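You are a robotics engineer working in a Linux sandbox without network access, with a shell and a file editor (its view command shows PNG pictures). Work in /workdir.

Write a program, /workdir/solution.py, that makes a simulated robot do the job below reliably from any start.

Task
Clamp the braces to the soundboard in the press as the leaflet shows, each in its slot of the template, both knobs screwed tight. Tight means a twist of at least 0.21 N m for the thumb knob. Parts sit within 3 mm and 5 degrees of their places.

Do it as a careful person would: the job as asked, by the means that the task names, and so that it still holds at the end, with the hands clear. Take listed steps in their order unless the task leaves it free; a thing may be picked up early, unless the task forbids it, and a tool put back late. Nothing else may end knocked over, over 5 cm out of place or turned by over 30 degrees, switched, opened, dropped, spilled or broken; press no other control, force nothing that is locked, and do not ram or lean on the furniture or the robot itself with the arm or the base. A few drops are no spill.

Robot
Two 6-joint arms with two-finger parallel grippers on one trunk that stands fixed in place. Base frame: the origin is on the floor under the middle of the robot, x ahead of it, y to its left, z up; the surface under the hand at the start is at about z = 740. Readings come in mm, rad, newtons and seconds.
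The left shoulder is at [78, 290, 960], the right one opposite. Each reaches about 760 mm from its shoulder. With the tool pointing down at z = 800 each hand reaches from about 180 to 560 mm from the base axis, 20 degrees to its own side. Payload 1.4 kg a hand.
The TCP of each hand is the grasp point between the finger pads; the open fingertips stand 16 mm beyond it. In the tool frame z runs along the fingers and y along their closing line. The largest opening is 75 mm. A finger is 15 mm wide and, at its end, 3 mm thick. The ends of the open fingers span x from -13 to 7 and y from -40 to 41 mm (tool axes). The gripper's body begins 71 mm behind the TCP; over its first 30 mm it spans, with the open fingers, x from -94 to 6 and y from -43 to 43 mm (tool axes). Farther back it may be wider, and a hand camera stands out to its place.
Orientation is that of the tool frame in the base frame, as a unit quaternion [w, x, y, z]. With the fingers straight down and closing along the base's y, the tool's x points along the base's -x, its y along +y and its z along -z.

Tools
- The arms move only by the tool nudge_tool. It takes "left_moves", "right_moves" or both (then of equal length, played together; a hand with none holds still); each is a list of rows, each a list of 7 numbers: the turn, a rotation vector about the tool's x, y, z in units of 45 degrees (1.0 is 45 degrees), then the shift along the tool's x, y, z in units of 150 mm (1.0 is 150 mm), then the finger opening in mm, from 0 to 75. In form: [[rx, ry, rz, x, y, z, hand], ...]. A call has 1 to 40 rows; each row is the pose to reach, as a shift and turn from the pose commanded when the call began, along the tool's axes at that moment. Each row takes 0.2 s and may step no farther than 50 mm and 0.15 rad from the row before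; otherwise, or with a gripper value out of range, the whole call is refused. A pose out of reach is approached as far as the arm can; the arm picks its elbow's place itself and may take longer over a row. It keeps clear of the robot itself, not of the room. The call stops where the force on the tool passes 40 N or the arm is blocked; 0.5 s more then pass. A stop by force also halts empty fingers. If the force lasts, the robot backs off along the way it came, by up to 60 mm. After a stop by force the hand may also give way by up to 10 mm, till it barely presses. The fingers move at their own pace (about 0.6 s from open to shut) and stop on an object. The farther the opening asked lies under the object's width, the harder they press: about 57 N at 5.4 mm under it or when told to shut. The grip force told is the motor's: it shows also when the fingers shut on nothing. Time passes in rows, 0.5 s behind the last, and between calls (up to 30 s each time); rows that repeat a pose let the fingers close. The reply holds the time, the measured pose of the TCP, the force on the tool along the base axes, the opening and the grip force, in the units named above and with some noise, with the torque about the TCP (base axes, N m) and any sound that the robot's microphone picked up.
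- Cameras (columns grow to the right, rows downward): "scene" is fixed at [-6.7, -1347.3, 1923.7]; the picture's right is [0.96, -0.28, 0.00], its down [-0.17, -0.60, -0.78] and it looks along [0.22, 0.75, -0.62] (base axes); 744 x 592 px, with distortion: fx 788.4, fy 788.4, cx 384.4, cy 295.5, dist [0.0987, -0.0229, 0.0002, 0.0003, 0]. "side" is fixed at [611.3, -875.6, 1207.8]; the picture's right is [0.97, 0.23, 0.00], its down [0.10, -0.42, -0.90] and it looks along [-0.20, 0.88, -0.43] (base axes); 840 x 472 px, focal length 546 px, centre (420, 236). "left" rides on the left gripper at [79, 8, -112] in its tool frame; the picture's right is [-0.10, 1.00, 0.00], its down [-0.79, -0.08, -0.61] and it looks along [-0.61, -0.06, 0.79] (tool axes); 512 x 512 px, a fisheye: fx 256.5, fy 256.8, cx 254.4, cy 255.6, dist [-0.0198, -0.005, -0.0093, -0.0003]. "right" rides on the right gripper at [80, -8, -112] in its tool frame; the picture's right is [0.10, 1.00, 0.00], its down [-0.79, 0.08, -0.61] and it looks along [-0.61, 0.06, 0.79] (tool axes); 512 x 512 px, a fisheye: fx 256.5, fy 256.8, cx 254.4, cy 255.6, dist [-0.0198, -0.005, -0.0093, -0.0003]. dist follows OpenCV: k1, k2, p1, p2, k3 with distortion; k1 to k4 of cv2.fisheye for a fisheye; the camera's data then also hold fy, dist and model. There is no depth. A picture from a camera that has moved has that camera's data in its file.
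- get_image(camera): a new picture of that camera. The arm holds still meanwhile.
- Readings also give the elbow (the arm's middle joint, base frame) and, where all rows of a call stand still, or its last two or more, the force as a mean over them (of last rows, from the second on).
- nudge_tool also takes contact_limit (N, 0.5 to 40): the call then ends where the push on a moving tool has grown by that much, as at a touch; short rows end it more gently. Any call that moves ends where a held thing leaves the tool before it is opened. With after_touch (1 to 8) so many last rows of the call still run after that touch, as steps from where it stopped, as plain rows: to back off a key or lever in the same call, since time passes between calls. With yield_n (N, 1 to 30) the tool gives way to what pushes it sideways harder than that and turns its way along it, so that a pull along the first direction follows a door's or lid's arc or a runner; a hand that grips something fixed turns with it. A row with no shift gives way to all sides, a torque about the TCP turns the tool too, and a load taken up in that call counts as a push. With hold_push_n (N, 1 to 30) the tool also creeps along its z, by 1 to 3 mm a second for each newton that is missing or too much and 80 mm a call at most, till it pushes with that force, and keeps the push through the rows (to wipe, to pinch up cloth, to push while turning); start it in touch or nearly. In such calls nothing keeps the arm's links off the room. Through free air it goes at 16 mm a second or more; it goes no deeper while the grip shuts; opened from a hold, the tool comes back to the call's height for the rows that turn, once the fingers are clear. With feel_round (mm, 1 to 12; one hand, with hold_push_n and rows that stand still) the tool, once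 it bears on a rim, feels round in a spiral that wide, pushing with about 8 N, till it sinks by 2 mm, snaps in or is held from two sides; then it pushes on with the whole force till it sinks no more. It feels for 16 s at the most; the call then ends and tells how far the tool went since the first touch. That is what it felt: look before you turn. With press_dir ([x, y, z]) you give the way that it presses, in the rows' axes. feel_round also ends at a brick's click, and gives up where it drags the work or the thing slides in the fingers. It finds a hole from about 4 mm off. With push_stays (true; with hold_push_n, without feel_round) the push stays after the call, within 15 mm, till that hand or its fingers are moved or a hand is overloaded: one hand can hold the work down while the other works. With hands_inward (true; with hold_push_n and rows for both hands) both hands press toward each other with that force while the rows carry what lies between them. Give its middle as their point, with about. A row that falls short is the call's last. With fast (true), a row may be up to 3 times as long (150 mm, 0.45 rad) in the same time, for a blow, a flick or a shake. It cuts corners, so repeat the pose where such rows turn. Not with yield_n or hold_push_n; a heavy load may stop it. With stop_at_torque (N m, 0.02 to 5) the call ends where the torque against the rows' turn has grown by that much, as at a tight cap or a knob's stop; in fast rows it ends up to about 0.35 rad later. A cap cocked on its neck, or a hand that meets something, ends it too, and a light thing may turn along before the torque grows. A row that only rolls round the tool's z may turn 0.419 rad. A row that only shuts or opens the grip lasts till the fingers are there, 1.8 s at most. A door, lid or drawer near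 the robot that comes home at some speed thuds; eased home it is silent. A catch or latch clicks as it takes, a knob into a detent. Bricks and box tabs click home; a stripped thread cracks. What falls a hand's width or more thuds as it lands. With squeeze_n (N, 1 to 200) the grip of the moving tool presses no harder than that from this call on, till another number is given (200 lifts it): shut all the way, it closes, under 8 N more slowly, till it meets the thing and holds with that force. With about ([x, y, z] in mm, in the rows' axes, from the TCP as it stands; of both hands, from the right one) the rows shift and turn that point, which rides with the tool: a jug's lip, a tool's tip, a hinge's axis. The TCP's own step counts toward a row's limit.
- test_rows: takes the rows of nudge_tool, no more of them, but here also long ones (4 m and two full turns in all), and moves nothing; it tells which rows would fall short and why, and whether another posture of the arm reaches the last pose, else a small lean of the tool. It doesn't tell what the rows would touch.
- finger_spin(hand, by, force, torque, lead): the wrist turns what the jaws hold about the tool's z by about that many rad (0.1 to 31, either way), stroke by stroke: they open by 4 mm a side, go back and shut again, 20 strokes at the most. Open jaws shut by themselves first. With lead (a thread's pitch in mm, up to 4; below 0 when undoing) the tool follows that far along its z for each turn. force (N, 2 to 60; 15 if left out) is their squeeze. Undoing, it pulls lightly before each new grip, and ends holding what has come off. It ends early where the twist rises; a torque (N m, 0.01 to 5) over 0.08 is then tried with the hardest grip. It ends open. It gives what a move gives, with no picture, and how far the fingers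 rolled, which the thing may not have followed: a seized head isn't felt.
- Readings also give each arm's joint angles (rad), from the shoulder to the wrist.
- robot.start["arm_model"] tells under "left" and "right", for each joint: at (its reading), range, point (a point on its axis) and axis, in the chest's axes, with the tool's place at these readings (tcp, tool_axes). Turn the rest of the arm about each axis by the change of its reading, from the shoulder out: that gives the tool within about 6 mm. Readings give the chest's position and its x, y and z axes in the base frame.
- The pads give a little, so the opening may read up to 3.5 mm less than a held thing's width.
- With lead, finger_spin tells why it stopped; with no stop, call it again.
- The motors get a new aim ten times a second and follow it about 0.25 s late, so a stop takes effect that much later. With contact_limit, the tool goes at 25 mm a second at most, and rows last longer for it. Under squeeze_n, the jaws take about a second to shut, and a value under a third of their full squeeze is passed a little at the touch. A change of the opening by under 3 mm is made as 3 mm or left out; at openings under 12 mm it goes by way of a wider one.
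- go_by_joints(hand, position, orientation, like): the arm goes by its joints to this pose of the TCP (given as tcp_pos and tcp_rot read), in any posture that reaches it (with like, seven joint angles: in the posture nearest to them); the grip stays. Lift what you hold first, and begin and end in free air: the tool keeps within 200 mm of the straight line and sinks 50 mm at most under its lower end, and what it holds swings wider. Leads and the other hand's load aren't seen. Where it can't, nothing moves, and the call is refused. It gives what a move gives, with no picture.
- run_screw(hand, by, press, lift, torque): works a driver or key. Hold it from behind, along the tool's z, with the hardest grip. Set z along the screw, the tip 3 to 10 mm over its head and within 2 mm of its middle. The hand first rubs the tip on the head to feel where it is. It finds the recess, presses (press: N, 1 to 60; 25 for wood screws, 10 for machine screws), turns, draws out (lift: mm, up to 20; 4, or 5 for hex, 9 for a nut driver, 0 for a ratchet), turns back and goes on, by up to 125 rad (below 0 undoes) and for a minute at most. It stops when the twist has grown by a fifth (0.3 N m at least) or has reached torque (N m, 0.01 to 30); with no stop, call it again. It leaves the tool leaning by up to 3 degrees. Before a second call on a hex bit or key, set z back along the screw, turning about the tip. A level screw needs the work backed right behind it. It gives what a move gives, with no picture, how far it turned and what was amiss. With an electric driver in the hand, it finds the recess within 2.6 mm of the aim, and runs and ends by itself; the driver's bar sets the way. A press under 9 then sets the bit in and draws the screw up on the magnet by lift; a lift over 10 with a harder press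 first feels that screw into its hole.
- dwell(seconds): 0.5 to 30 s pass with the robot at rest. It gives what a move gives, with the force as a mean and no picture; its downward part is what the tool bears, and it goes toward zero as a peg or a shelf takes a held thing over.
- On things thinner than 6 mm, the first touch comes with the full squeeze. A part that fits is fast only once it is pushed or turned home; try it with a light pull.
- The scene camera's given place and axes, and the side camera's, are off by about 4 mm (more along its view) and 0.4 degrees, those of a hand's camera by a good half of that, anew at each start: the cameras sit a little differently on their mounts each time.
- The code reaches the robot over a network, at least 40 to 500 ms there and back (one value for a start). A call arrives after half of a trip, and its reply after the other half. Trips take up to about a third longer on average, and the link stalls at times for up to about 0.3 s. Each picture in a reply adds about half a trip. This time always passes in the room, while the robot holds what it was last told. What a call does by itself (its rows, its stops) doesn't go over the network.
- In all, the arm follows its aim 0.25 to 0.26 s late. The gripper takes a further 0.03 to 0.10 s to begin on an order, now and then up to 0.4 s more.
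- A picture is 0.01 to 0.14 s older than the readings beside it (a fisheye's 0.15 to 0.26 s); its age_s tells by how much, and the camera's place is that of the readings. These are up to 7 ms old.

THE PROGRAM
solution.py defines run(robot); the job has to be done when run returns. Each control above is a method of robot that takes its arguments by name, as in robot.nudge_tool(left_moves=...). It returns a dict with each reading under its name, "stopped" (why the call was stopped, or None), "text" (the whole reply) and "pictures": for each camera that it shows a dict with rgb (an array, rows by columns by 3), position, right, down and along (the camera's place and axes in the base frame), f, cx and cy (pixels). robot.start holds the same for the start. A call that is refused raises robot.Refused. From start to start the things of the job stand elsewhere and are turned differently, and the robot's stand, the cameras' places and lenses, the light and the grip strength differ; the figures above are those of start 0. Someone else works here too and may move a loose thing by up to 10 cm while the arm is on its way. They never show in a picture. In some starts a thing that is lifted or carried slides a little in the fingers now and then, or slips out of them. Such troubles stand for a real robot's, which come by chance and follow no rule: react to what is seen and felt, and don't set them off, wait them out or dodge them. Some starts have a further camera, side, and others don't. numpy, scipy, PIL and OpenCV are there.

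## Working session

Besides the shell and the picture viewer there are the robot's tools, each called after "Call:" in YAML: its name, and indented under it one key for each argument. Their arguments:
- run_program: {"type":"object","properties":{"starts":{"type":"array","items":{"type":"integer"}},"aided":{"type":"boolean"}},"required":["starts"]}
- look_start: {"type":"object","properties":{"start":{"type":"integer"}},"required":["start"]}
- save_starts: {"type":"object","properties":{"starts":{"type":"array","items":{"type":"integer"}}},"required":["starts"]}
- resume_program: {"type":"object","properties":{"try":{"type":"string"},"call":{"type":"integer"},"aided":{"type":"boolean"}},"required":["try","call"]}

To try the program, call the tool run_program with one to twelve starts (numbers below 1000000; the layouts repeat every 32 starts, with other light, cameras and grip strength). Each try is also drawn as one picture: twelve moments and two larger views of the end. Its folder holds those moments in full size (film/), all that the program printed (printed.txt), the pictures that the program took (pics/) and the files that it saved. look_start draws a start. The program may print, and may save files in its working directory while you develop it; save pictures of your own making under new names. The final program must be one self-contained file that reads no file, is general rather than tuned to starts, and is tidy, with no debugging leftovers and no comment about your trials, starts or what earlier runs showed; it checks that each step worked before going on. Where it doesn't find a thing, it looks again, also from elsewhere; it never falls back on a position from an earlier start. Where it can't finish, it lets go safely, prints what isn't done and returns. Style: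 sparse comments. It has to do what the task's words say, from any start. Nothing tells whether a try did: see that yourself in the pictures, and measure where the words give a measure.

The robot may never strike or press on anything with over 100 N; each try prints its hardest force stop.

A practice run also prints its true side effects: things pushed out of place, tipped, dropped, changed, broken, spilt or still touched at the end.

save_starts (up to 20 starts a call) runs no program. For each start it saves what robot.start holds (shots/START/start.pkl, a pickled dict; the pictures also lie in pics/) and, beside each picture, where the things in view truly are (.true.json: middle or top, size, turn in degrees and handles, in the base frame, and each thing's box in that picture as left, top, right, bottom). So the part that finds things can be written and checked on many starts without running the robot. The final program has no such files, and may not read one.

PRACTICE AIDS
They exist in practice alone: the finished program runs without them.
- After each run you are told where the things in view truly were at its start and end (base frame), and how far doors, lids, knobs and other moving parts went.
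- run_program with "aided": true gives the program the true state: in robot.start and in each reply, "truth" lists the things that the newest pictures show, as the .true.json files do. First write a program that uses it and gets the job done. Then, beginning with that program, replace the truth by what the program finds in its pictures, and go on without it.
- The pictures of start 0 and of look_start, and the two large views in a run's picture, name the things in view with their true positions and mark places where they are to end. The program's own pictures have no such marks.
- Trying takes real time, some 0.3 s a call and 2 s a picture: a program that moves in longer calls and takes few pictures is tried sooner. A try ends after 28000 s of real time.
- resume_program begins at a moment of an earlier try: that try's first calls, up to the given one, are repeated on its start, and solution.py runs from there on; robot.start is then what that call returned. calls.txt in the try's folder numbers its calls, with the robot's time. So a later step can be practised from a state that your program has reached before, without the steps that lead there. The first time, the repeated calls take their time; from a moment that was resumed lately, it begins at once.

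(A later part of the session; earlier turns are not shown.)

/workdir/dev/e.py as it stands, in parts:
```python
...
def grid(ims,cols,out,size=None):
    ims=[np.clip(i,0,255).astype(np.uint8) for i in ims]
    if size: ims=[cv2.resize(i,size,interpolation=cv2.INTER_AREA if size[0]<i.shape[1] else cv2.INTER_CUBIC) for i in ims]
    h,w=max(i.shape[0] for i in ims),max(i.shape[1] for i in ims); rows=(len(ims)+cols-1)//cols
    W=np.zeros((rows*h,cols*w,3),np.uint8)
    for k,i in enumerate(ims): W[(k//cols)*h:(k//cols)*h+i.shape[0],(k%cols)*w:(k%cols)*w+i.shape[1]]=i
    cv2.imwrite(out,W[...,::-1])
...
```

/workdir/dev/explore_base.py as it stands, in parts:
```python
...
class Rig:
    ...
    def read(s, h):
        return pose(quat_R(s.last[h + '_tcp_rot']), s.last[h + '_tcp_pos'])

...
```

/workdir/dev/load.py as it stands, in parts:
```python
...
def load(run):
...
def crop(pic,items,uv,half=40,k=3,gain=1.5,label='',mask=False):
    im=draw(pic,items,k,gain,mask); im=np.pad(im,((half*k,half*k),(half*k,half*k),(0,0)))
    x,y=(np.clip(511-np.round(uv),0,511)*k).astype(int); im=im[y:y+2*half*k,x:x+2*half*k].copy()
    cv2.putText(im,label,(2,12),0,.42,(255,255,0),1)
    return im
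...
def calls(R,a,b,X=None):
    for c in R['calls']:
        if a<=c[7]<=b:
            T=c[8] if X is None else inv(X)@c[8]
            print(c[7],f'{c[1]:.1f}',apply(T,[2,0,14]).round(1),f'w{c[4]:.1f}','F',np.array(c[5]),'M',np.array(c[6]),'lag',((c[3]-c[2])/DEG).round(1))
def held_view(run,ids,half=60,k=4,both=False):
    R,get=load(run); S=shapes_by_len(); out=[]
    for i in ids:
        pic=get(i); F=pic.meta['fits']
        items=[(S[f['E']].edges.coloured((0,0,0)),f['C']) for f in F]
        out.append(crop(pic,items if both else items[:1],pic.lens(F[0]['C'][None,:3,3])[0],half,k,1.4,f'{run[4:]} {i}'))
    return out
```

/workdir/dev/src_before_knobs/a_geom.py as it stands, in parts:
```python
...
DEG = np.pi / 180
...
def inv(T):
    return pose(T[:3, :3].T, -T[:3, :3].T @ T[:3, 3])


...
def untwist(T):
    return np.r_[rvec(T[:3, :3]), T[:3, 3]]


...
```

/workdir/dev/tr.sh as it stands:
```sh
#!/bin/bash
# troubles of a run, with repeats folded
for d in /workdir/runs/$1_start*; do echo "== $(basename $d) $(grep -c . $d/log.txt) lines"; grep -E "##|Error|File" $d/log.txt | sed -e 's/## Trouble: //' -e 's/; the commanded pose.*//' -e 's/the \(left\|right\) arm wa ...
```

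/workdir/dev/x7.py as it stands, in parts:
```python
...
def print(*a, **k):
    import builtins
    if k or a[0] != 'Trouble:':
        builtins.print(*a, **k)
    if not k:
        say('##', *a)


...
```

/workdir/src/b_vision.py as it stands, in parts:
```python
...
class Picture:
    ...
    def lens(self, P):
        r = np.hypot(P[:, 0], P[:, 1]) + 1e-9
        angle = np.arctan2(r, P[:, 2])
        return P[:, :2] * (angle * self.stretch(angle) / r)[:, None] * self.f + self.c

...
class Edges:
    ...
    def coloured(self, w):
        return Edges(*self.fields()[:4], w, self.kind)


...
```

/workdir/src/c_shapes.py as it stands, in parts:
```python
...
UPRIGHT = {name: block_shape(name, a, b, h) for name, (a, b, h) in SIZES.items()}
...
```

Call:
run_program:
  starts: [5,20,12,25,16,13,8,10,2,4,19,11]
  aided: true

```text
start 5: the program ran to its end; ended at 1232 s after 550 calls; force stops 0; side effects: none; picture: runs/031_start5/film.png
truly, at the start (base frame, mm): spruce soundboard middle [540.0, 373.0, 765.0], turned 179.0 degrees; orange template middle [464.0, -202.0, 767.0], turned -180.0 degrees; cross brace middle [420.0, -296.0, 748.0], turned 6.0 degrees; cross brace middle [557.0, -489.0, 748.0], turned -129.0 degrees; tail block middle [712.0, -337.0, 748.0], turned 11.0 degrees; fan brace middle [650.0, -159.0, 748.0], turned -88.0 degrees; fan brace middle [549.0, -413.0, 743.0], turned 14.0 degrees; fan brace middle [392.0, -448.0, 748.0], turned 170.0 degrees; clear caul middle [358.0, 38.0, 757.0], turned -94.0 degrees; thumb knob middle [317.0, 381.0, 748.0], turned -120.0 degrees; thumb knob middle [345.0, 264.0, 748.0], turned 141.0 degrees; press base middle [535.0, 40.0, 774.0], turned -90.0 degrees; brace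 holder middle [454.0, -352.0, 743.0], turned -90.0 degrees; template rest middle [449.0, -201.0, 752.0], turned -90.0 degrees; soundboard rest middle [525.0, 373.0, 752.0], turned -91.0 degrees
truly, at the end (base frame, mm): spruce soundboard middle [535.0, 40.0, 765.0], turned -90.0 degrees; orange template middle [535.0, 40.0, 770.0], turned -90.0 degrees; cross brace middle [535.0, 128.0, 774.0], turned 180.0 degrees; cross brace middle [533.0, 50.0, 778.0], turned 180.0 degrees; tail block middle [535.0, -59.0, 774.0], turned 1.0 degrees; fan brace middle [535.0, -5.0, 774.0], turned -90.0 degrees; fan brace middle [501.0, -4.0, 774.0], turned -97.0 degrees; fan brace middle [569.0, -4.0, 774.0], turned -83.0 degrees; clear caul middle [358.0, 38.0, 757.0], turned -94.0 degrees; thumb knob middle [317.0, 381.0, 748.0], turned -120.0 degrees; thumb knob middle [345.0, 264.0, 748.0], turned 141.0 degrees; brace holder middle [454.0, -352.0, 743.0], turned -90.0 degrees; soundboard rest middle [525.0, 373.0, 752.0], turned -91.0 degrees; template rest middle [449.0, -201.0, 752.0], turned -90.0 degrees
left: ['tail block 1'] real 1189

start 20: the program ran to its end; ended at 654 s after 390 calls; force stops 0; side effects: none; picture: runs/031_start20/film.png
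truly, at the start (base frame, mm): spruce soundboard middle [435.0, 298.0, 765.0], turned -169.0 degrees; orange template middle [514.0, -258.0, 767.0], turned 180.0 degrees; cross brace middle [286.0, -502.0, 748.0], turned -54.0 degrees; cross brace middle [282.0, -259.0, 748.0], turned 150.0 degrees; tail block middle [591.0, -454.0, 748.0], turned -71.0 degrees; fan brace middle [479.0, -555.0, 748.0], turned -165.0 degrees; fan brace middle [500.0, -462.0, 743.0], turned -14.0 degrees; fan brace middle [663.0, -307.0, 748.0], turned 32.0 degrees; clear caul middle [292.0, -16.0, 757.0], turned 79.0 degrees; thumb knob middle [576.0, 228.0, 748.0], turned 136.0 degrees; thumb knob middle [273.0, 298.0, 748.0], turned -49.0 degrees; brace holder middle [404.0, -402.0, 743.0], turned -90.0 degrees; template rest middle [499.0, -257.0, 752.0], turned -90.0 degrees; press base middle [485.0, -10.0, 774.0], turned -90.0 degrees; soundboard rest middle [420.0, 295.0, 752.0], turned -79.0 degrees
truly, at the end (base frame, mm): spruce soundboard middle [484.0, -11.0, 765.0], turned -90.0 degrees; orange template middle [486.0, -10.0, 770.0], turned -90.0 degrees; cross brace middle [485.0, 78.0, 774.0], turned 180.0 degrees; cross brace middle [486.0, 0.0, 774.0], turned 180.0 degrees; tail block middle [591.0, -454.0, 748.0], turned -71.0 degrees; fan brace middle [520.0, -55.0, 774.0], turned -83.0 degrees; fan brace middle [500.0, -462.0, 743.0], turned -14.0 degrees; fan brace middle [492.0, -60.0, 781.0], turned 91.0 degrees; clear caul middle [292.0, -16.0, 757.0], turned 79.0 degrees; thumb knob middle [576.0, 228.0, 748.0], turned 136.0 degrees; thumb knob middle [273.0, 298.0, 748.0], turned -49.0 degrees; brace holder middle [404.0, -402.0, 743.0], turned -90.0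 degrees; soundboard rest middle [420.0, 295.0, 752.0], turned -79.0 degrees; template rest middle [499.0, -257.0, 752.0], turned -90.0 degrees
left: ['fan brace 2'] real 610

start 12: the program ran to its end; ended at 1726 s after 919 calls; force stops 0; side effects: none; picture: runs/031_start12/film.png
truly, at the start (base frame, mm): spruce soundboard middle [395.0, 212.0, 765.0], turned 179.0 degrees; orange template middle [410.0, -319.0, 767.0], turned 180.0 degrees; cross brace middle [287.0, -243.0, 748.0], turned -5.0 degrees; cross brace middle [707.0, -438.0, 748.0], turned 103.0 degrees; tail block middle [509.0, -562.0, 748.0], turned -68.0 degrees; fan brace middle [416.0, -530.0, 748.0], turned 152.0 degrees; fan brace middle [261.0, -361.0, 748.0], turned -104.0 degrees; fan brace middle [561.0, -409.0, 748.0], turned -24.0 degrees; clear caul middle [314.0, -55.0, 757.0], turned -93.0 degrees; thumb knob middle [477.0, 412.0, 748.0], turned 31.0 degrees; thumb knob middle [543.0, 199.0, 748.0], turned 21.0 degrees; template rest middle [395.0, -318.0, 752.0], turned -90.0 degrees; brace holder middle [404.0, -452.0, 743.0], turned -90.0 degrees; soundboard rest middle [380.0, 212.0, 752.0], turned -91.0 degrees; press base middle [485.0, -60.0, 774.0], turned -90.0 degrees
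truly, at the end (base frame, mm): spruce soundboard middle [485.0, -60.0, 765.0], turned -90.0 degrees; orange template middle [485.0, -60.0, 770.0], turned -90.0 degrees; cross brace middle [484.0, 28.0, 774.0], turned -180.0 degrees; cross brace middle [484.0, -51.0, 774.0], turned -180.0 degrees; tail block middle [486.0, -160.0, 774.0], turned 0.0 degrees; fan brace middle [484.0, -106.0, 774.0], turned -90.0 degrees; fan brace middle [518.0, -105.0, 774.0], turned -83.0 degrees; fan brace middle [451.0, -105.0, 774.0], turned 83.0 degrees; clear caul middle [485.0, -60.0, 799.0], turned -90.0 degrees; thumb knob middle [484.0, 71.0, 801.0], turned -29.0 degrees; thumb knob middle [485.0, -191.0, 801.0], turned -24.0 degrees; brace holder middle [404.0, -452.0, 743.0], turned -90.0 degrees; template rest middle [395.0, -318.0, 752.0], turned -90.0 degrees; soundboard rest middle [380.0, 212.0, 752.0], turned -90.0 degrees
left: [] real 1924

start 25: the program ran to its end; ended at 1315 s after 689 calls; force stops 0; side effects: none; picture: runs/031_start25/film.png
truly, at the start (base frame, mm): spruce soundboard middle [401.0, 191.0, 765.0], turned 170.0 degrees; orange template middle [460.0, -369.0, 767.0], turned 180.0 degrees; cross brace middle [307.0, -328.0, 748.0], turned 149.0 degrees; cross brace middle [668.0, -577.0, 748.0], turned 80.0 degrees; tail block middle [474.0, -575.0, 748.0], turned 136.0 degrees; fan brace middle [425.0, -644.0, 748.0], turned 49.0 degrees; fan brace middle [637.0, -337.0, 748.0], turned 77.0 degrees; fan brace middle [388.0, -450.0, 748.0], turned 11.0 degrees; clear caul middle [374.0, -119.0, 757.0], turned -91.0 degrees; thumb knob middle [284.0, -118.0, 748.0], turned 97.0 degrees; thumb knob middle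 [574.0, 346.0, 748.0], turned -125.0 degrees; soundboard rest middle [386.0, 193.0, 752.0], turned -100.0 degrees; template rest middle [445.0, -368.0, 752.0], turned -90.0 degrees; press base middle [535.0, -110.0, 774.0], turned -90.0 degrees; brace holder middle [454.0, -502.0, 743.0], turned -90.0 degrees
truly, at the end (base frame, mm): spruce soundboard middle [535.0, -111.0, 765.0], turned -90.0 degrees; orange template middle [536.0, -110.0, 770.0], turned -90.0 degrees; cross brace middle [535.0, -22.0, 775.0], turned -180.0 degrees; cross brace middle [535.0, -100.0, 774.0], turned -180.0 degrees; tail block middle [536.0, -210.0, 774.0], turned -180.0 degrees; fan brace middle [557.0, -138.0, 781.0], turned -91.0 degrees; fan brace middle [501.0, -156.0, 774.0], turned 83.0 degrees; fan brace middle [569.0, -156.0, 774.0], turned 97.0 degrees; clear caul middle [534.0, -110.0, 804.0], turned 90.0 degrees; thumb knob middle [284.0, -118.0, 748.0], turned 97.0 degrees; thumb knob middle [574.0, 346.0, 748.0], turned -125.0 degrees; brace holder middle [454.0, -502.0, 743.0], turned -90.0 degrees; template rest middle [445.0, -368.0, 752.0], turned -90.0 degrees; soundboard rest middle [386.0, 193.0, 752.0], turned -100.0 degrees
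left: ['the caul'] real 1645

start 16: the program ran to its end; ended at 1803 s after 940 calls; force stops 0; side effects: none; picture: runs/031_start16/film.png
truly, at the start (base frame, mm): spruce soundboard middle [522.0, 282.0, 765.0], turned 174.0 degrees; orange template middle [440.0, -278.0, 767.0], turned 177.0 degrees; cross brace middle [459.0, -562.0, 748.0], turned 20.0 degrees; cross brace middle [515.0, -216.0, 748.0], turned 179.0 degrees; tail block middle [646.0, -497.0, 748.0], turned 115.0 degrees; fan brace middle [456.0, -495.0, 748.0], turned -173.0 degrees; fan brace middle [749.0, -224.0, 748.0], turned 61.0 degrees; fan brace middle [368.0, -482.0, 748.0], turned 51.0 degrees; clear caul middle [337.0, -6.0, 757.0], turned -91.0 degrees; thumb knob middle [542.0, 431.0, 748.0], turned 0.0 degrees; thumb knob middle [384.0, 475.0, 748.0], turned 61.0 degrees; brace holder middle [454.0, -402.0, 743.0], turned -90.0 degrees; soundboard rest middle [507.0, 283.0, 752.0], turned -96.0 degrees; template rest middle [425.0, -277.0, 752.0], turned -93.0 degrees
truly, at the end (base frame, mm): spruce soundboard middle [535.0, -10.0, 765.0], turned -90.0 degrees; orange template middle [536.0, -11.0, 770.0], turned -90.0 degrees; cross brace middle [535.0, 0.0, 774.0], turned 0.0 degrees; cross brace middle [535.0, 78.0, 774.0], turned 0.0 degrees; tail block middle [536.0, -111.0, 774.0], turned 180.0 degrees; fan brace middle [536.0, -56.0, 774.0], turned -90.0 degrees; fan brace middle [502.0, -56.0, 774.0], turned 83.0 degrees; fan brace middle [569.0, -55.0, 774.0], turned 97.0 degrees; clear caul middle [535.0, -11.0, 799.0], turned -90.0 degrees; thumb knob middle [535.0, -141.0, 801.0], turned -81.0 degrees; thumb knob middle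 [535.0, 121.0, 801.0], turned -10.0 degrees; brace holder middle [454.0, -402.0, 743.0], turned -90.0 degrees; template rest middle [425.0, -277.0, 752.0], turned -93.0 degrees; soundboard rest middle [507.0, 283.0, 752.0], turned -96.0 degrees
left: [] real 1929

start 13: the program ran to its end; ended at 3558 s after 1825 calls; force stops 0; side effects: none; picture: runs/031_start13/film.png
truly, at the start (base frame, mm): spruce soundboard middle [505.0, 266.0, 765.0], turned -178.0 degrees; orange template middle [510.0, -269.0, 767.0], turned 180.0 degrees; cross brace middle [652.0, -300.0, 748.0], turned 81.0 degrees; cross brace middle [481.0, -533.0, 748.0], turned -37.0 degrees; tail block middle [355.0, -488.0, 748.0], turned -89.0 degrees; fan brace middle [715.0, -429.0, 748.0], turned -100.0 degrees; fan brace middle [517.0, -423.0, 752.0], turned 0.0 degrees; fan brace middle [712.0, -261.0, 748.0], turned -42.0 degrees; clear caul middle [389.0, -31.0, 757.0], turned -90.0 degrees; thumb knob middle [651.0, 396.0, 748.0], turned 118.0 degrees; thumb knob middle [534.0, 376.0, 748.0], turned 45.0 degrees; soundboard rest middle [490.0, 265.0, 752.0], turned -88.0 degrees; brace holder middle [504.0, -402.0, 743.0], turned -90.0 degrees; template rest middle [495.0, -268.0, 752.0], turned -90.0 degrees
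truly, at the end (base frame, mm): spruce soundboard middle [585.0, -10.0, 765.0], turned -90.0 degrees; orange template middle [585.0, -10.0, 770.0], turned -90.0 degrees; cross brace middle [584.0, 0.0, 774.0], turned 180.0 degrees; cross brace middle [584.0, 77.0, 774.0], turned 0.0 degrees; tail block middle [585.0, -110.0, 774.0], turned 0.0 degrees; fan brace middle [585.0, -55.0, 774.0], turned -90.0 degrees; fan brace middle [618.0, -55.0, 774.0], turned 97.0 degrees; fan brace middle [550.0, -55.0, 774.0], turned 83.0 degrees; clear caul middle [584.0, -10.0, 799.0], turned -90.0 degrees; thumb knob middle [584.0, -141.0, 801.0], turned -88.0 degrees; thumb knob middle [584.0, 121.0, 801.0], turned 2.0 degrees; brace holder middle [504.0, -402.0, 743.0], turned -90.0 degrees; template rest middle [495.0, -268.0, 752.0], turned -90.0 degrees; soundboard rest middle [490.0, 265.0, 752.0], turned -88.0 degrees
left: [] real 3334

start 8: the program ran to its end; ended at 860 s after 413 calls; force stops 0; side effects: none; picture: runs/031_start8/film.png
truly, at the start (base frame, mm): spruce soundboard middle [503.0, 285.0, 765.0], turned -179.0 degrees; orange template middle [503.0, -283.0, 767.0], turned 179.0 degrees; cross brace middle [335.0, -238.0, 748.0], turned 92.0 degrees; cross brace middle [438.0, -491.0, 748.0], turned -173.0 degrees; tail block middle [654.0, -333.0, 748.0], turned 14.0 degrees; fan brace middle [719.0, -224.0, 748.0], turned -127.0 degrees; fan brace middle [387.0, -458.0, 748.0], turned -177.0 degrees; fan brace middle [738.0, -417.0, 748.0], turned -175.0 degrees; clear caul middle [387.0, -3.0, 757.0], turned -91.0 degrees; thumb knob middle [725.0, 181.0, 748.0], turned -42.0 degrees; thumb knob middle [420.0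, 440.0, 748.0], turned 54.0 degrees; soundboard rest middle [488.0, 285.0, 752.0], turned -89.0 degrees; brace holder middle [504.0, -402.0, 743.0], turned -90.0 degrees; template rest middle [488.0, -282.0, 752.0], turned -91.0 degrees
truly, at the end (base frame, mm): spruce soundboard middle [585.0, -10.0, 765.0], turned -90.0 degrees; orange template middle [586.0, -10.0, 770.0], turned -90.0 degrees; cross brace middle [585.0, 78.0, 774.0], turned -180.0 degrees; cross brace middle [585.0, 0.0, 774.0], turned -180.0 degrees; tail block middle [654.0, -333.0, 748.0], turned 14.0 degrees; fan brace middle [719.0, -224.0, 748.0], turned -127.0 degrees; fan brace middle [388.0, -446.0, 748.0], turned -178.0 degrees; fan brace middle [738.0, -417.0, 748.0], turned -175.0 degrees; clear caul middle [387.0, -3.0, 757.0], turned -91.0 degrees; thumb knob middle [725.0, 181.0, 748.0], turned -42.0 degrees; thumb knob middle [420.0, 440.0, 748.0], turned 54.0 degrees; brace holder middle [504.0, -402.0, 743.0], turned -90.0 degrees; soundboard rest middle [488.0, 285.0, 752.0], turned -89.0 degrees; template rest middle [488.0, -282.0, 752.0], turned -91.0 degrees
left: ['fan brace 1'] real 763

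start 10: the program ran to its end; ended at 1817 s after 943 calls; force stops 0; side effects: none; picture: runs/031_start10/film.png
truly, at the start (base frame, mm): spruce soundboard middle [362.0, 376.0, 765.0], turned -179.0 degrees; orange template middle [444.0, -159.0, 767.0], turned -179.0 degrees; cross brace middle [309.0, -428.0, 748.0], turned -77.0 degrees; cross brace middle [272.0, -201.0, 748.0], turned -97.0 degrees; tail block middle [632.0, -276.0, 748.0], turned 113.0 degrees; fan brace middle [398.0, -400.0, 748.0], turned -17.0 degrees; fan brace middle [534.0, -443.0, 748.0], turned -98.0 degrees; fan brace middle [591.0, -396.0, 748.0], turned 113.0 degrees; clear caul middle [311.0, 97.0, 757.0], turned -89.0 degrees; thumb knob middle [541.0, 569.0, 748.0], turned -124.0 degrees; thumb knob middle [442.0, 620.0, 748.0], turned -137.0 degrees; press base middle [485.0, 90.0, 774.0], turned -90.0 degrees; soundboard rest middle [347.0, 375.0, 752.0], turned -89.0 degrees; brace holder middle [404.0, -302.0, 743.0], turned -90.0 degrees; template rest middle [429.0, -159.0, 752.0], turned -89.0 degrees
truly, at the end (base frame, mm): spruce soundboard middle [485.0, 90.0, 765.0], turned -90.0 degrees; orange template middle [486.0, 90.0, 770.0], turned -90.0 degrees; cross brace middle [485.0, 100.0, 774.0], turned 0.0 degrees; cross brace middle [485.0, 178.0, 774.0], turned 0.0 degrees; tail block middle [486.0, -9.0, 774.0], turned 180.0 degrees; fan brace middle [485.0, 45.0, 774.0], turned 90.0 degrees; fan brace middle [519.0, 46.0, 774.0], turned -83.0 degrees; fan brace middle [451.0, 46.0, 774.0], turned -97.0 degrees; clear caul middle [486.0, 90.0, 799.0], turned -90.0 degrees; thumb knob middle [638.0, 521.0, 754.0], turned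 -95.0 degrees; thumb knob middle [485.0, 221.0, 808.0], turned 178.0 degrees; soundboard rest middle [347.0, 375.0, 752.0], turned -89.0 degrees; brace holder middle [404.0, -302.0, 743.0], turned -90.0 degrees; template rest middle [429.0, -159.0, 752.0], turned -89.0 degrees
left: ['putting on the right knob'] real 1512

start 2: the program ran to its end; ended at 1379 s after 712 calls; force stops 0; side effects: none; picture: runs/031_start2/film.png
truly, at the start (base frame, mm): spruce soundboard middle [343.0, 318.0, 765.0], turned 178.0 degrees; orange template middle [410.0, -219.0, 767.0], turned 180.0 degrees; cross brace middle [622.0, -290.0, 748.0], turned 20.0 degrees; cross brace middle [237.0, -64.0, 748.0], turned 93.0 degrees; tail block middle [284.0, -465.0, 748.0], turned 162.0 degrees; fan brace middle [498.0, -524.0, 748.0], turned -139.0 degrees; fan brace middle [422.0, -455.0, 748.0], turned -165.0 degrees; fan brace middle [483.0, -299.0, 748.0], turned -177.0 degrees; clear caul middle [319.0, 37.0, 757.0], turned -87.0 degrees; thumb knob middle [578.0, 394.0, 748.0], turned -170.0 degrees; thumb knob middle [471.0, 542.0, 748.0], turned 97.0 degrees; press base middle [485.0, 40.0, 774.0], turned -90.0 degrees; soundboard rest middle [328.0, 319.0, 752.0], turned -92.0 degrees; brace holder middle [404.0, -352.0, 743.0], turned -90.0 degrees; template rest middle [395.0, -218.0, 752.0], turned -90.0 degrees; leaflet middle [736.0, -19.0, 873.0], turned -99.0 degrees
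truly, at the end (base frame, mm): spruce soundboard middle [485.0, 40.0, 765.0], turned -90.0 degrees; orange template middle [485.0, 40.0, 770.0], turned -90.0 degrees; cross brace middle [484.0, 51.0, 774.0], turned 0.0 degrees; cross brace middle [484.0, 129.0, 774.0], turned 180.0 degrees; tail block middle [485.0, -59.0, 774.0], turned 0.0 degrees; fan brace middle [451.0, -5.0, 774.0], turned -97.0 degrees; fan brace middle [519.0, -4.0, 774.0], turned -83.0 degrees; fan brace middle [485.0, -4.0, 774.0], turned -90.0 degrees; clear caul middle [485.0, 40.0, 799.0], turned -90.0 degrees; thumb knob middle [485.0, -91.0, 801.0], turned 112.0 degrees; thumb knob middle [485.0, 171.0, 801.0], turned 16.0 degrees; soundboard rest middle [329.0, 319.0, 752.0], turned -92.0 degrees; brace holder middle [404.0, -352.0, 743.0], turned -90.0 degrees; template rest middle [395.0, -218.0, 752.0], turned -90.0 degrees
left: [] real 1553

start 4: the program ran to its end; ended at 2237 s after 1100 calls; force stops 0; side effects: none; picture: runs/031_start4/film.png
truly, at the start (base frame, mm): spruce soundboard middle [567.0, 320.0, 765.0], turned -176.0 degrees; orange template middle [510.0, -219.0, 767.0], turned 180.0 degrees; cross brace middle [472.0, -457.0, 748.0], turned -96.0 degrees; cross brace middle [398.0, -472.0, 748.0], turned 100.0 degrees; tail block middle [751.0, -240.0, 748.0], turned 97.0 degrees; fan brace middle [544.0, -301.0, 748.0], turned -5.0 degrees; fan brace middle [550.0, -456.0, 748.0], turned -107.0 degrees; fan brace middle [683.0, -476.0, 748.0], turned 21.0 degrees; clear caul middle [390.0, 33.0, 757.0], turned -86.0 degrees; thumb knob middle [402.0, 511.0, 748.0], turned 130.0 degrees; thumb knob middle [529.0, 460.0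, 748.0], turned -121.0 degrees; brace holder middle [504.0, -352.0, 743.0], turned -90.0 degrees; soundboard rest middle [552.0, 319.0, 752.0], turned -86.0 degrees; template rest middle [495.0, -218.0, 752.0], turned -90.0 degrees
truly, at the end (base frame, mm): spruce soundboard middle [585.0, 40.0, 765.0], turned -90.0 degrees; orange template middle [586.0, 39.0, 770.0], turned -90.0 degrees; cross brace middle [585.0, 128.0, 774.0], turned 180.0 degrees; cross brace middle [585.0, 50.0, 774.0], turned 0.0 degrees; tail block middle [751.0, -240.0, 748.0], turned 97.0 degrees; fan brace middle [585.0, -5.0, 774.0], turned -90.0 degrees; fan brace middle [619.0, -6.0, 774.0], turned -83.0 degrees; fan brace middle [552.0, -7.0, 774.0], turned 83.0 degrees; clear caul middle [390.0, 33.0, 757.0], turned -86.0 degrees; thumb knob middle [402.0, 511.0, 748.0], turned 130.0 degrees; thumb knob middle [529.0, 460.0, 748.0], turned -121.0 degrees; brace holder middle [504.0, -352.0, 743.0], turned -90.0 degrees; soundboard rest middle [552.0, 319.0, 752.0], turned -86.0 degrees; template rest middle [495.0, -218.0, 752.0], turned -90.0 degrees
left: ['tail block 1'] real 2252

start 19: the program ran to its end; ended at 1709 s after 825 calls; force stops 0; side effects: none; picture: runs/031_start19/film.png
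truly, at the start (base frame, mm): spruce soundboard middle [418.0, 219.0, 765.0], turned 179.0 degrees; orange template middle [449.0, -311.0, 767.0], turned 179.0 degrees; cross brace middle [414.0, -568.0, 748.0], turned 97.0 degrees; cross brace middle [332.0, -526.0, 748.0], turned -155.0 degrees; tail block middle [593.0, -280.0, 748.0], turned -98.0 degrees; fan brace middle [578.0, -555.0, 748.0], turned -46.0 degrees; fan brace middle [499.0, -582.0, 748.0], turned -86.0 degrees; fan brace middle [612.0, -375.0, 748.0], turned 169.0 degrees; clear caul middle [341.0, -57.0, 757.0], turned -92.0 degrees; thumb knob middle [356.0, 142.0, 748.0], turned 128.0 degrees; thumb knob middle [410.0, 408.0, 748.0], turned -104.0 degrees; template rest middle [434.0, -311.0, 752.0], turned -91.0 degrees; soundboard rest middle [403.0, 219.0, 752.0], turned -91.0 degrees; press base middle [535.0, -60.0, 774.0], turned -90.0 degrees; brace holder middle [454.0, -452.0, 743.0], turned -90.0 degrees
truly, at the end (base frame, mm): spruce soundboard middle [535.0, -60.0, 765.0], turned -90.0 degrees; orange template middle [536.0, -61.0, 770.0], turned -90.0 degrees; cross brace middle [535.0, -51.0, 774.0], turned 180.0 degrees; cross brace middle [535.0, 28.0, 774.0], turned 180.0 degrees; tail block middle [536.0, -161.0, 774.0], turned -180.0 degrees; fan brace middle [501.0, -106.0, 774.0], turned 83.0 degrees; fan brace middle [569.0, -105.0, 774.0], turned -83.0 degrees; fan brace middle [535.0, -106.0, 774.0], turned -90.0 degrees; clear caul middle [535.0, -60.0, 799.0], turned -90.0 degrees; thumb knob middle [535.0, 71.0, 801.0], turned 110.0 degrees; thumb knob middle [535.0, -191.0, 801.0], turned -12.0 degrees; brace holder middle [454.0, -452.0, 743.0], turned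 -90.0 degrees; template rest middle [434.0, -311.0, 752.0], turned -91.0 degrees; soundboard rest middle [403.0, 219.0, 752.0], turned -91.0 degrees
left: [] real 1734

start 11: the program ran to its end; ended at 263 s after 153 calls; force stops 0; side effects: none; picture: runs/031_start11/film.png
truly, at the start (base frame, mm): spruce soundboard middle [581.0, 317.0, 765.0], turned 179.0 degrees; orange template middle [558.0, -205.0, 767.0], turned 178.0 degrees; cross brace middle [402.0, -205.0, 748.0], turned -82.0 degrees; cross brace middle [574.0, -437.0, 748.0], turned 99.0 degrees; tail block middle [533.0, -274.0, 748.0], turned -18.0 degrees; fan brace middle [758.0, -458.0, 748.0], turned 149.0 degrees; fan brace middle [438.0, -439.0, 748.0], turned 13.0 degrees; fan brace middle [753.0, -274.0, 748.0], turned -50.0 degrees; clear caul middle [443.0, 46.0, 757.0], turned -92.0 degrees; thumb knob middle [389.0, 315.0, 748.0], turned -47.0 degrees; thumb knob middle [416.0, 467.0, 748.0], turned -170.0 degrees; soundboard rest middle [566.0, 318.0, 752.0], turned -91.0 degrees; brace holder middle [563.0, -350.0, 743.0], turned -89.0 degrees; press base middle [635.0, 40.0, 774.0], turned -90.0 degrees
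truly, at the end (base frame, mm): spruce soundboard middle [635.0, 40.0, 765.0], turned -90.0 degrees; orange template middle [558.0, -205.0, 767.0], turned 178.0 degrees; cross brace middle [402.0, -205.0, 748.0], turned -82.0 degrees; cross brace middle [574.0, -437.0, 748.0], turned 99.0 degrees; tail block middle [533.0, -274.0, 748.0], turned -18.0 degrees; fan brace middle [758.0, -458.0, 748.0], turned 149.0 degrees; fan brace middle [438.0, -439.0, 748.0], turned 13.0 degrees; fan brace middle [753.0, -274.0, 748.0], turned -50.0 degrees; clear caul middle [443.0, 46.0, 757.0], turned -92.0 degrees; thumb knob middle [389.0, 315.0, 748.0], turned -47.0 degrees; thumb knob middle [416.0, 467.0, 748.0], turned -170.0 degrees; brace holder middle [563.0, -350.0, 743.0], turned -89.0 degrees; soundboard rest middle [566.0, 318.0, 752.0], turned -91.0 degrees; template rest middle [543.0, -204.0, 752.0], turned -92.0 degrees
left: ['the template'] real 202
```

```bash
cd /workdir; dev/tr.sh 031 | grep -v "## left"
```

```text
== 031_start10 352 lines
  [911s c447 p115] stopped in row 7 (left hand): the held thing left the tool
  [1071s c535 p155] no knob is to be seen (+4)
== 031_start11 35 lines
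  [208s c123 p33] the template cannot be reached (+5)
== 031_start12 197 lines
  [947s c555 p125] the knob does not go in
== 031_start13 462 lines
  [374s c229 p71] the soundboard does not go onto the studs (+1)
  [1659s c908 p237] the fan brace does not go in
  [1966s c1065 p271] the press is not where it was (+2)
== 031_start16 221 lines
  [236s c130 p38] the cross brace is not where it was
== 031_start19 176 lines
  [224s c119 p34] the fingers missed the template
  [666s c352 p91] the tail block is not where it was
== 031_start2 156 lines
  [576s c327 p88] the caul is not where it was
== 031_start20 94 lines
  [612s c361 p82] the fan brace is not down in its slot
  [618s c366 p83] the fan brace is not where it was (+4)
== 031_start25 196 lines
  [246s c157 p47] the cross brace is not where it was
  [767s c438 p117] the caul hangs on the studs (+1)
  [897s c499 p139] the caul is not where it was
  [1095s c600 p164] the caul hangs on the studs (+2)
== 031_start4 312 lines
  [888s c475 p116] the fan brace does not go in (+3)
  [2162s c1055 p230] the tail block cannot be reached (+5)
== 031_start5 146 lines
  [1048s c459 p110] the tail block is not where it was
  [1184s c526 p124] the tail block is not down in its slot
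  [1193s c531 p125] the tail block is not where it was (+3)
== 031_start8 118 lines
  [719s c352 p87] the fan brace does not go in
  [755s c367 p90] the fan brace is not where it was (+4)
```

```bash
cd /workdir; f(){ awk "/$2/{p=1} p{print} /$3/{if(p)exit}" runs/031_start$1/log.txt | grep -v mend | cut -c1-230; }; echo 5; f 5 "done cross brace 1" "done cross brace 2"; f 5 "done fan brace 3" "not down"; echo 20; f 20 "done fan brace 1" "not down"; echo 25; f 25 "done cross brace 2" "done fan brace 1"
```

```text
5
[439s c199 p55] done cross brace 1 real 347
[448s c202 p56] scan [ 548. -501.] ['cros16@544,-504 0.92', 'fan 7@537,-426 0.90', 'tail16@703,-352 0.70']
[467s c211 p58] took @532,-516 lean 0 cross brace right tilt 35 [-15.     0.    13.01] span 9.0 width 7.8 calls 9
[483s c219 p61]    keys [0.22 0.69 9.66 0.22 0.58 8.89] shares [0.76, 0.95]
[486s c220 p61]    rub True [-1.1 -0.1  4.2]: [-1.1 -0.1  4.2]
[515s c227 p61]    rub False [-1.1 -0.1  4.2]: [1.2 2.8 4.5] [1.9 1.1 4.7] [5.4 2.4 4.6] [0.3 2.4 4.8] [4.7 4.9 5.1] [-2.  -0.6  4.7] [-1.  -0.1  4. ]
[515s c228 p62]    keys [-0.86  0.71  4.62 -0.86  0.94  4.38] shares [0.88, 0.95]
[523s c233 p63] proud cross brace [1.14 0.3 ] [0.97, 0.69, 0.73, 0.62, 0.65] [([535, 127, 774], -179, 0), ([530, 50, 778], 180, 5)]
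[523s c233 p63] done cross brace 2 real 411
[1039s c455 p108] done fan brace 3 real 1003
[1044s c457 p109] scan [ 707. -352.] ['tail16@704,-351 0.77']
[1048s c459 p110] ## Trouble: the tail block is not where it was
[1057s c464 p111] scan [ 704. -351.] ['tail16@678,-351 0.58']
[1057s c464 p111] again tail block [  -0.      0.     -2.96  704.39 -350.69  740.01] [([712, -337, 748], 11, 0)]
[1060s c466 p112] scan [ 678. -351.] ['tail16@706,-351 0.74']
[1081s c477 p114] took @692,-352 lean 0 tail block right tilt 40 [ 6.    0.   13.25] span 16.0 width 14.8 calls 11
[1112s c495 p118]    keys [-1.18 -1.02 11.43 -1.15 -1.72 12.84] shares [0.96, 0.85]
[1132s c500 p118]    rub False [ 0.2 -0.3  6. ]: [ 0.1 -3.   5.9] [-7.2 -4.4  6.2] [ 4.3 -3.2  6. ] [-6.2 -2.   5.9]
[1153s c514 p122]    keys [-1.36 -1.16 11.57 -1.36 -1.68 11.72] shares [1.0, 0.86]
[1168s c518 p122]    rub True [ 0.1 -0.2  5.6]: [-0.1 -1.3  5. ] [-3.5  0.9  5. ] [ 0.3 -0.5  4.2]
[1176s c520 p122]    rub True [ 0.3 -0.5  4.2]: [ 0.2 -1.3  0.2] [-2.3  2.  -0.8]
[1176s c521 p123]    keys [-1.98 -0.06 -0.69 -1.97 -0.65 -0.15] shares [0.67, 0.67, 0.86]
[1184s c526 p124] proud tail block [ 4.79 -0.42] [0.85, 0.73, 0.6, 0.82, 0.5] [([535, -59, 774], 1, 0)]
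[1184s c526 p124] ## Trouble: the tail block is not down in its slot
20
[459s c282 p67] done fan brace 1 real 406
[462s c284 p68] scan [ 671. -307.] ['fan 16@673,-304 0.89']
[478s c294 p70] took @661,-314 lean 0 fan brace right tilt 40 [10.    0.   13.25] span 7.0 width 5.8 calls 10
[496s c308 p73]    keys [-0.83  1.76 11.78 -0.82  1.71 12.72] shares [0.59, 0.71, 0.92]
[498s c309 p73]    rub True [ 0.2 -1.1  4.7]: [ 0.2 -1.1  4.7]
[522s c316 p73]    rub False [ 0.2 -1.1  4.7]: [-2.3  0.   4.8] [-2.3  4.6  4.9] [-5.6  5.2  4.7] [0.2 4.4 5. ] [-6.3  1.8  4.4] [-2.3  4.6  5.1] [-2.9  4.4  4.8]
[522s c317 p74]    keys [-2.93  4.87  4.3  -2.93  4.33  5.11] shares [0.4, 0.34, 0.85]
[538s c330 p77]    keys [-0.33  2.15 12.43 -0.33  2.03 12.44] shares [0.75, 0.88]
[540s c331 p77]    rub True [ 0.4 -0.7  4.5]: [ 0.4 -0.7  4.5]
[565s c338 p77]    rub False [ 0.4 -0.7  4.5]: [-2.   0.9  5. ] [-1.5  3.9  5. ] [-4.1  4.6  4.6] [-0.7  6.   5.4] [-5.   2.7  4.7] [0.1 3.8 5.3] [-3.4  3.   5.2]
[565s c339 p78]    keys [-3.17  3.61  4.66 -3.17  3.62  5.38] shares [0.33, 0.32, 0.87]
[571s c345 p80]    keys [-1.04  0.94 12.05 -1.    1.35 14.23] shares [0.84, 0.87]
[581s c348 p80]    rub True [-0.2 -1.5  5.9]: [1.3 0.3 5.2] [-4.   0.4  4.7]
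[605s c355 p80]    rub False [-4.   0.4  4.7]: [-1.6  1.7  5.1] [-1.1  5.4  5.1] [-5.   5.9  5. ] [-0.2  4.8  5.4] [-5.1  3.1  4.9] [1.6 5.3 5.1] [-1.4  5.2  5. ]
[605s c356 p81]    keys [0.3  6.15 4.6  0.3  6.38 4.89] shares [0.34, 0.31, 0.88]
[612s c361 p82] proud fan brace [1.16 5.01] [0.94, 0.06, 0.59, 0.56, 0.59] [([520, -55, 774], -83, 0), ([492, -60, 781], 91, 0)]
[612s c361 p82] ## Trouble: the fan brace is not down in its slot
25
[394s c246 p67] done cross brace 2 real 320
[398s c248 p68] scan [ 387. -450.] ['fan 16@386,-450 0.88', 'fan 16@426,-647 0.81']
[410s c256 p70] took @385,-447 lean 0 fan brace right tilt 25 [ 0.    0.   12.43] span 68.0 width 66.9 calls 8
[416s c259 p71]    keys [-0.34  0.48  4.19 -0.32  0.26  2.75] shares [0.69, 0.89, 0.83]
[418s c261 p72]    keys [-0.26  1.35  1.45 -0.24  0.98  0.01] shares [0.84, 0.92]
[421s c262 p72]    sound [-1.09  0.17  0.66]
[425s c267 p74]    keys [ 0.02  1.53 11.43  0.04  0.92  9.81] shares [0.94, 0.86]
[432s c269 p74]    rub True [-0.1  0.4  6.5]: [-0.8 -0.5  2.3]
[456s c276 p74]    rub False [-0.8 -0.5  2.3]: [-2.5  0.6  0.3] [0.6 1.7 0.1] [-0.1  1.2 -0.1] [-0.3  1.1  0.1] [-1.5  1.2  0.2] [1.1 1.4 0.2] [-0.2  1.5  0.6]
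[456s c277 p75]    keys [0.73 1.16 0.66 0.73 0.93 0.85] shares [0.58, 0.53, 0.82]
[461s c282 p76] proud fan brace [-0.37 -0.17] [0.9, 0.92, 0.91, 0.91, 0.46] [([570, -156, 774], 97, 0)]
[461s c282 p76] done fan brace 1 real 397
```

```bash
cd /workdir; cat > /tmp/a.py <<'E'
exec(open('/workdir/dev/load.py').read())
grid(held_view('031_start20',(70,73,74,77,80,81),62,4,True),3,'/tmp/v.png')
R,get=load('031_start20')
for i in range(70,82):
    m=R['pics'][i]
    print(i,[(round(f['share'],2),(untwist(inv(m['eye']@R['pics'][70]['fits'][0]['C'])@m['eye']@f['C'])/[DEG,DEG,DEG,1,1,1]).round(1).tolist()) for f in m['fits'] if f['E']==314])
E
python3 /tmp/a.py;  f(){ awk "/$2/{p=1} p{print} /$3/{if(p)exit}" runs/031_start$1/log.txt | grep -v mend | cut -c1-230; };  f 25 "done fan brace 1" "done fan brace 2"
```

```text
70 [(0.91, [-0.0, 0.0, 0.0, 0.0, -0.0, 0.0])]
71 [(0.5, [0.0, -0.0, -0.1, 0.0, -0.0, -0.0]), (0.77, [0.0, -0.2, -0.0, 0.1, -0.1, -1.3])]
72 [(0.8, [0.0, -0.2, -0.1, 0.1, -0.0, -1.3])]
73 [(0.59, [0.1, -0.2, -0.1, 0.1, 0.1, -1.3]), (0.71, [0.1, -4.2, -0.1, 1.3, 0.1, -3.7])]
74 [(0.4, [-0.0, -0.2, -0.1, 0.2, -0.1, -1.5]), (0.34, [0.0, -1.0, -0.1, 0.3, -0.1, -2.0])]
75 [(0.35, [0.0, -0.2, -0.1, 0.0, -0.0, -1.3]), (0.69, [0.1, -5.9, -0.1, 1.7, 0.2, -4.5])]
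76 [(0.68, [0.1, -5.9, -0.1, 1.7, -0.1, -4.4]), (0.97, [0.0, -2.5, -0.1, 0.5, -0.1, -2.2])]
77 [(0.75, [-0.0, -2.5, 0.0, 0.5, -0.2, -2.3])]
78 [(0.33, [0.1, -2.4, -0.0, 0.6, 0.0, -2.5]), (0.32, [0.1, -2.9, -0.0, 0.6, 0.0, -2.7])]
79 [(0.97, [0.0, -2.5, -0.1, 0.5, -0.0, -2.3])]
80 [(0.84, [0.0, -2.5, -0.0, 0.5, -0.2, -2.2])]
81 [(0.34, [0.0, -2.5, -0.1, 0.5, -0.0, -2.4]), (0.31, [0.1, -3.1, -0.1, 0.7, -0.0, -2.8])]
[461s c282 p76] done fan brace 1 real 397
[466s c284 p77] scan [ 426. -647.] ['fan 16@429,-647 0.87', 'tail16@477,-576 0.82']
[479s c292 p79] took @427,-641 lean 0 fan brace right tilt -5 [ 0.    0.   10.93] span 7.0 width 6.1 calls 8
[494s c302 p82]    keys [-0.11  1.84 12.13 -0.11  1.48 11.33] shares [0.7, 0.67, 0.96]
[496s c303 p82]    rub True [0.1 0.2 4.5]: [0.1 0.2 4.5]
[522s c310 p82]    rub False [0.1 0.2 4.5]: [-0.1  4.7  2.9] [-0.5  0.2  0.4] [2.1 3.5 0.6] [-5.1  4.   0.6] [1.5 7.6 0.7] [-4.6  1.5  0.6] [-1.8  3.8  0.7]
[522s c311 p83]    keys [-2.03  4.26  0.7  -2.03  3.98  0.96] shares [0.74, 0.8, 0.96]
[528s c316 p84] proud fan brace [0.01 0.07] [0.91, 0.48, 0.48, 0.49, 0.48] [([539, -152, 781], -90, 0), ([570, -156, 774], 97, 0)]
[528s c316 p84] done fan brace 2 real 454
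```

View /tmp/v.png

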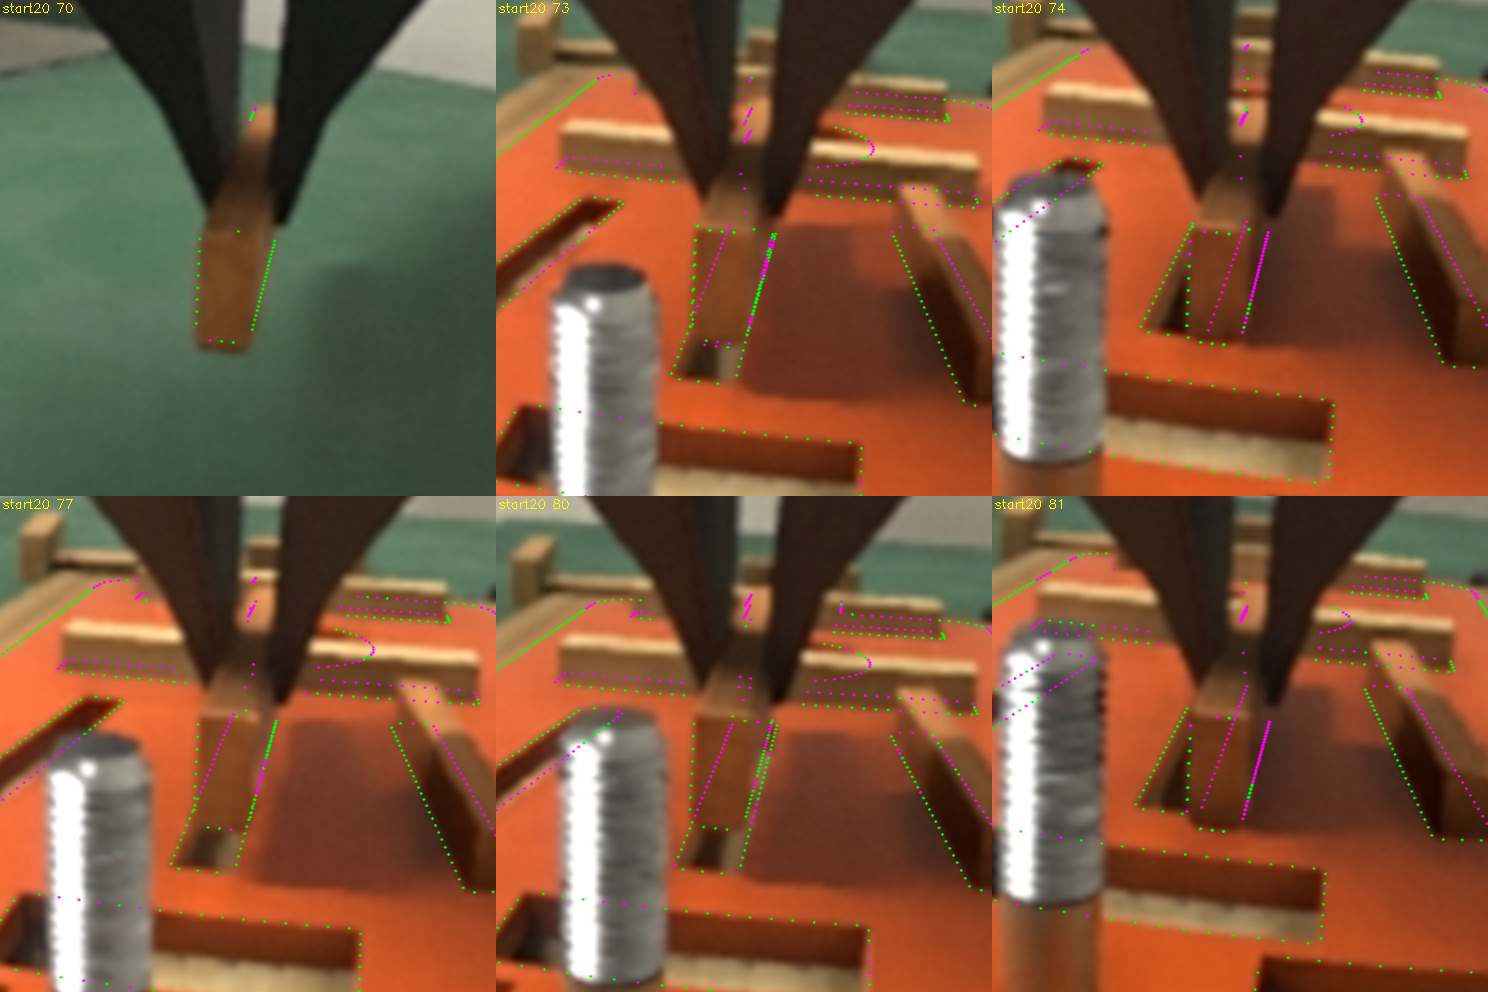

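```bash
cd /workdir; cat > /tmp/a.py <<'E'
exec(open('/workdir/dev/load.py').read())
R,get=load('031_start25')
ims=[]
for i in (78,79,80,82,83,84):
    pic=get(i); F=[f for f in pic.meta['fits'] if f['E'] in (314,) or i in (78,)]
    if i==84: F=pic.meta['fits'][1:2]; E=UPRIGHT['fan brace'].edges
    ims.append(crop(pic,[(UPRIGHT['fan brace'].edges.coloured((0,0,0)),F[0]['C'])],pic.lens(F[0]['C'][None,:3,3])[0]+[0,20],82,3,1.4,str(i)))
grid(ims,3,'/tmp/v.png')
for i in range(79,84):
    m=R['pics'][i]
    print(i,m['width'],[(round(f['share'],2),(untwist(inv(m['eye']@R['pics'][79]['fits'][0]['C'])@m['eye']@f['C'])/[DEG,DEG,DEG,1,1,1]).round(1).tolist()) for f in m['fits'] if f['E']==314])
calls(R,301,311)
E
python3 /tmp/a.py
```

```text
79 6.1 [(0.1, [-0.0, -0.0, -0.0, 0.0, 0.0, 0.0]), (0.71, [0.0, 0.6, -0.6, -0.2, 1.0, -0.1])]
80 6.1 [(0.72, [0.1, 0.6, -0.5, -0.2, 0.8, -0.1]), (0.78, [0.0, 3.4, -0.4, -0.8, 0.8, -0.6])]
81 6.1 [(0.68, [0.0, 0.6, -0.5, -0.2, 0.9, -0.2]), (0.74, [0.0, 3.2, -0.4, -0.7, 0.8, -0.4])]
82 6.1 [(0.7, [0.1, 0.6, -0.4, -0.2, 0.9, -0.1]), (0.67, [0.0, -0.2, -0.5, 0.0, 0.9, -0.6])]
83 6.1 [(0.74, [0.1, 0.6, -0.4, -0.4, 0.9, -0.2]), (0.8, [0.2, 3.8, -0.3, -0.9, 0.9, -0.9])]
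301 494.2 [ 533.3 -153.   789.5] w6.1 F [ 0.5 -0.4  0.7] M [-0.03 -0.01 -0.04] lag [ 0.  -0.2 -0.  -0.2  0.2  0.3]
303 496.4 [ 531.9 -153.1  782.3] w6.1 F [-0.6 -0.7 -0.1] M [-0.01 -0.02  0.04] lag [-0.  -1.1 -0.   0.1 -0.1  0.1]
304 500.2 [ 536.4 -153.   780.7] w6.1 F [-0.4 -0.6 -0.1] M [ 0.01 -0.03  0.01] lag [ 0.2 -1.   1.4 -0.1  0.5  0. ]
305 503.8 [ 531.8 -152.8  778.2] w6.1 F [0.4 0.6 0.1] M [ 0.   -0.03 -0.03] lag [-0.2  1.7 -3.8  2.4 -0.1 -0.3]
306 507.4 [ 535.1 -155.4  778.3] w6.1 F [ 2.  -0.5  1. ] M [-0.07  0.02  0.01] lag [ 0.4 -0.8  1.4 -0.1 -0.1  0.4]
307 510.9 [ 535.5 -148.2  778.4] w6.1 F [-0.5  0.2  1.3] M [-0.06 -0.06  0.02] lag [-1.  -0.2  0.8 -0.1  0.  -0.8]
308 514.5 [ 539.2 -154.7  778.5] w6.1 F [-1.2  0.2  1.1] M [ 0.   -0.01  0.02] lag [ 0.8 -0.6  1.5 -0.5  0.1  1. ]
309 518.1 [ 533.  -148.7  778.4] w6.1 F [1.8 0.  1.5] M [-0.01  0.   -0.01] lag [-1.   1.8 -3.1  2.1 -0.  -0.9]
310 521.7 [ 535.4 -151.5  778.4] w6.1 F [-2.  -0.4  0.8] M [-0.03 -0.02  0.02] lag [ 0.4 -0.7  1.6 -0.4 -0.1  0.6]
```

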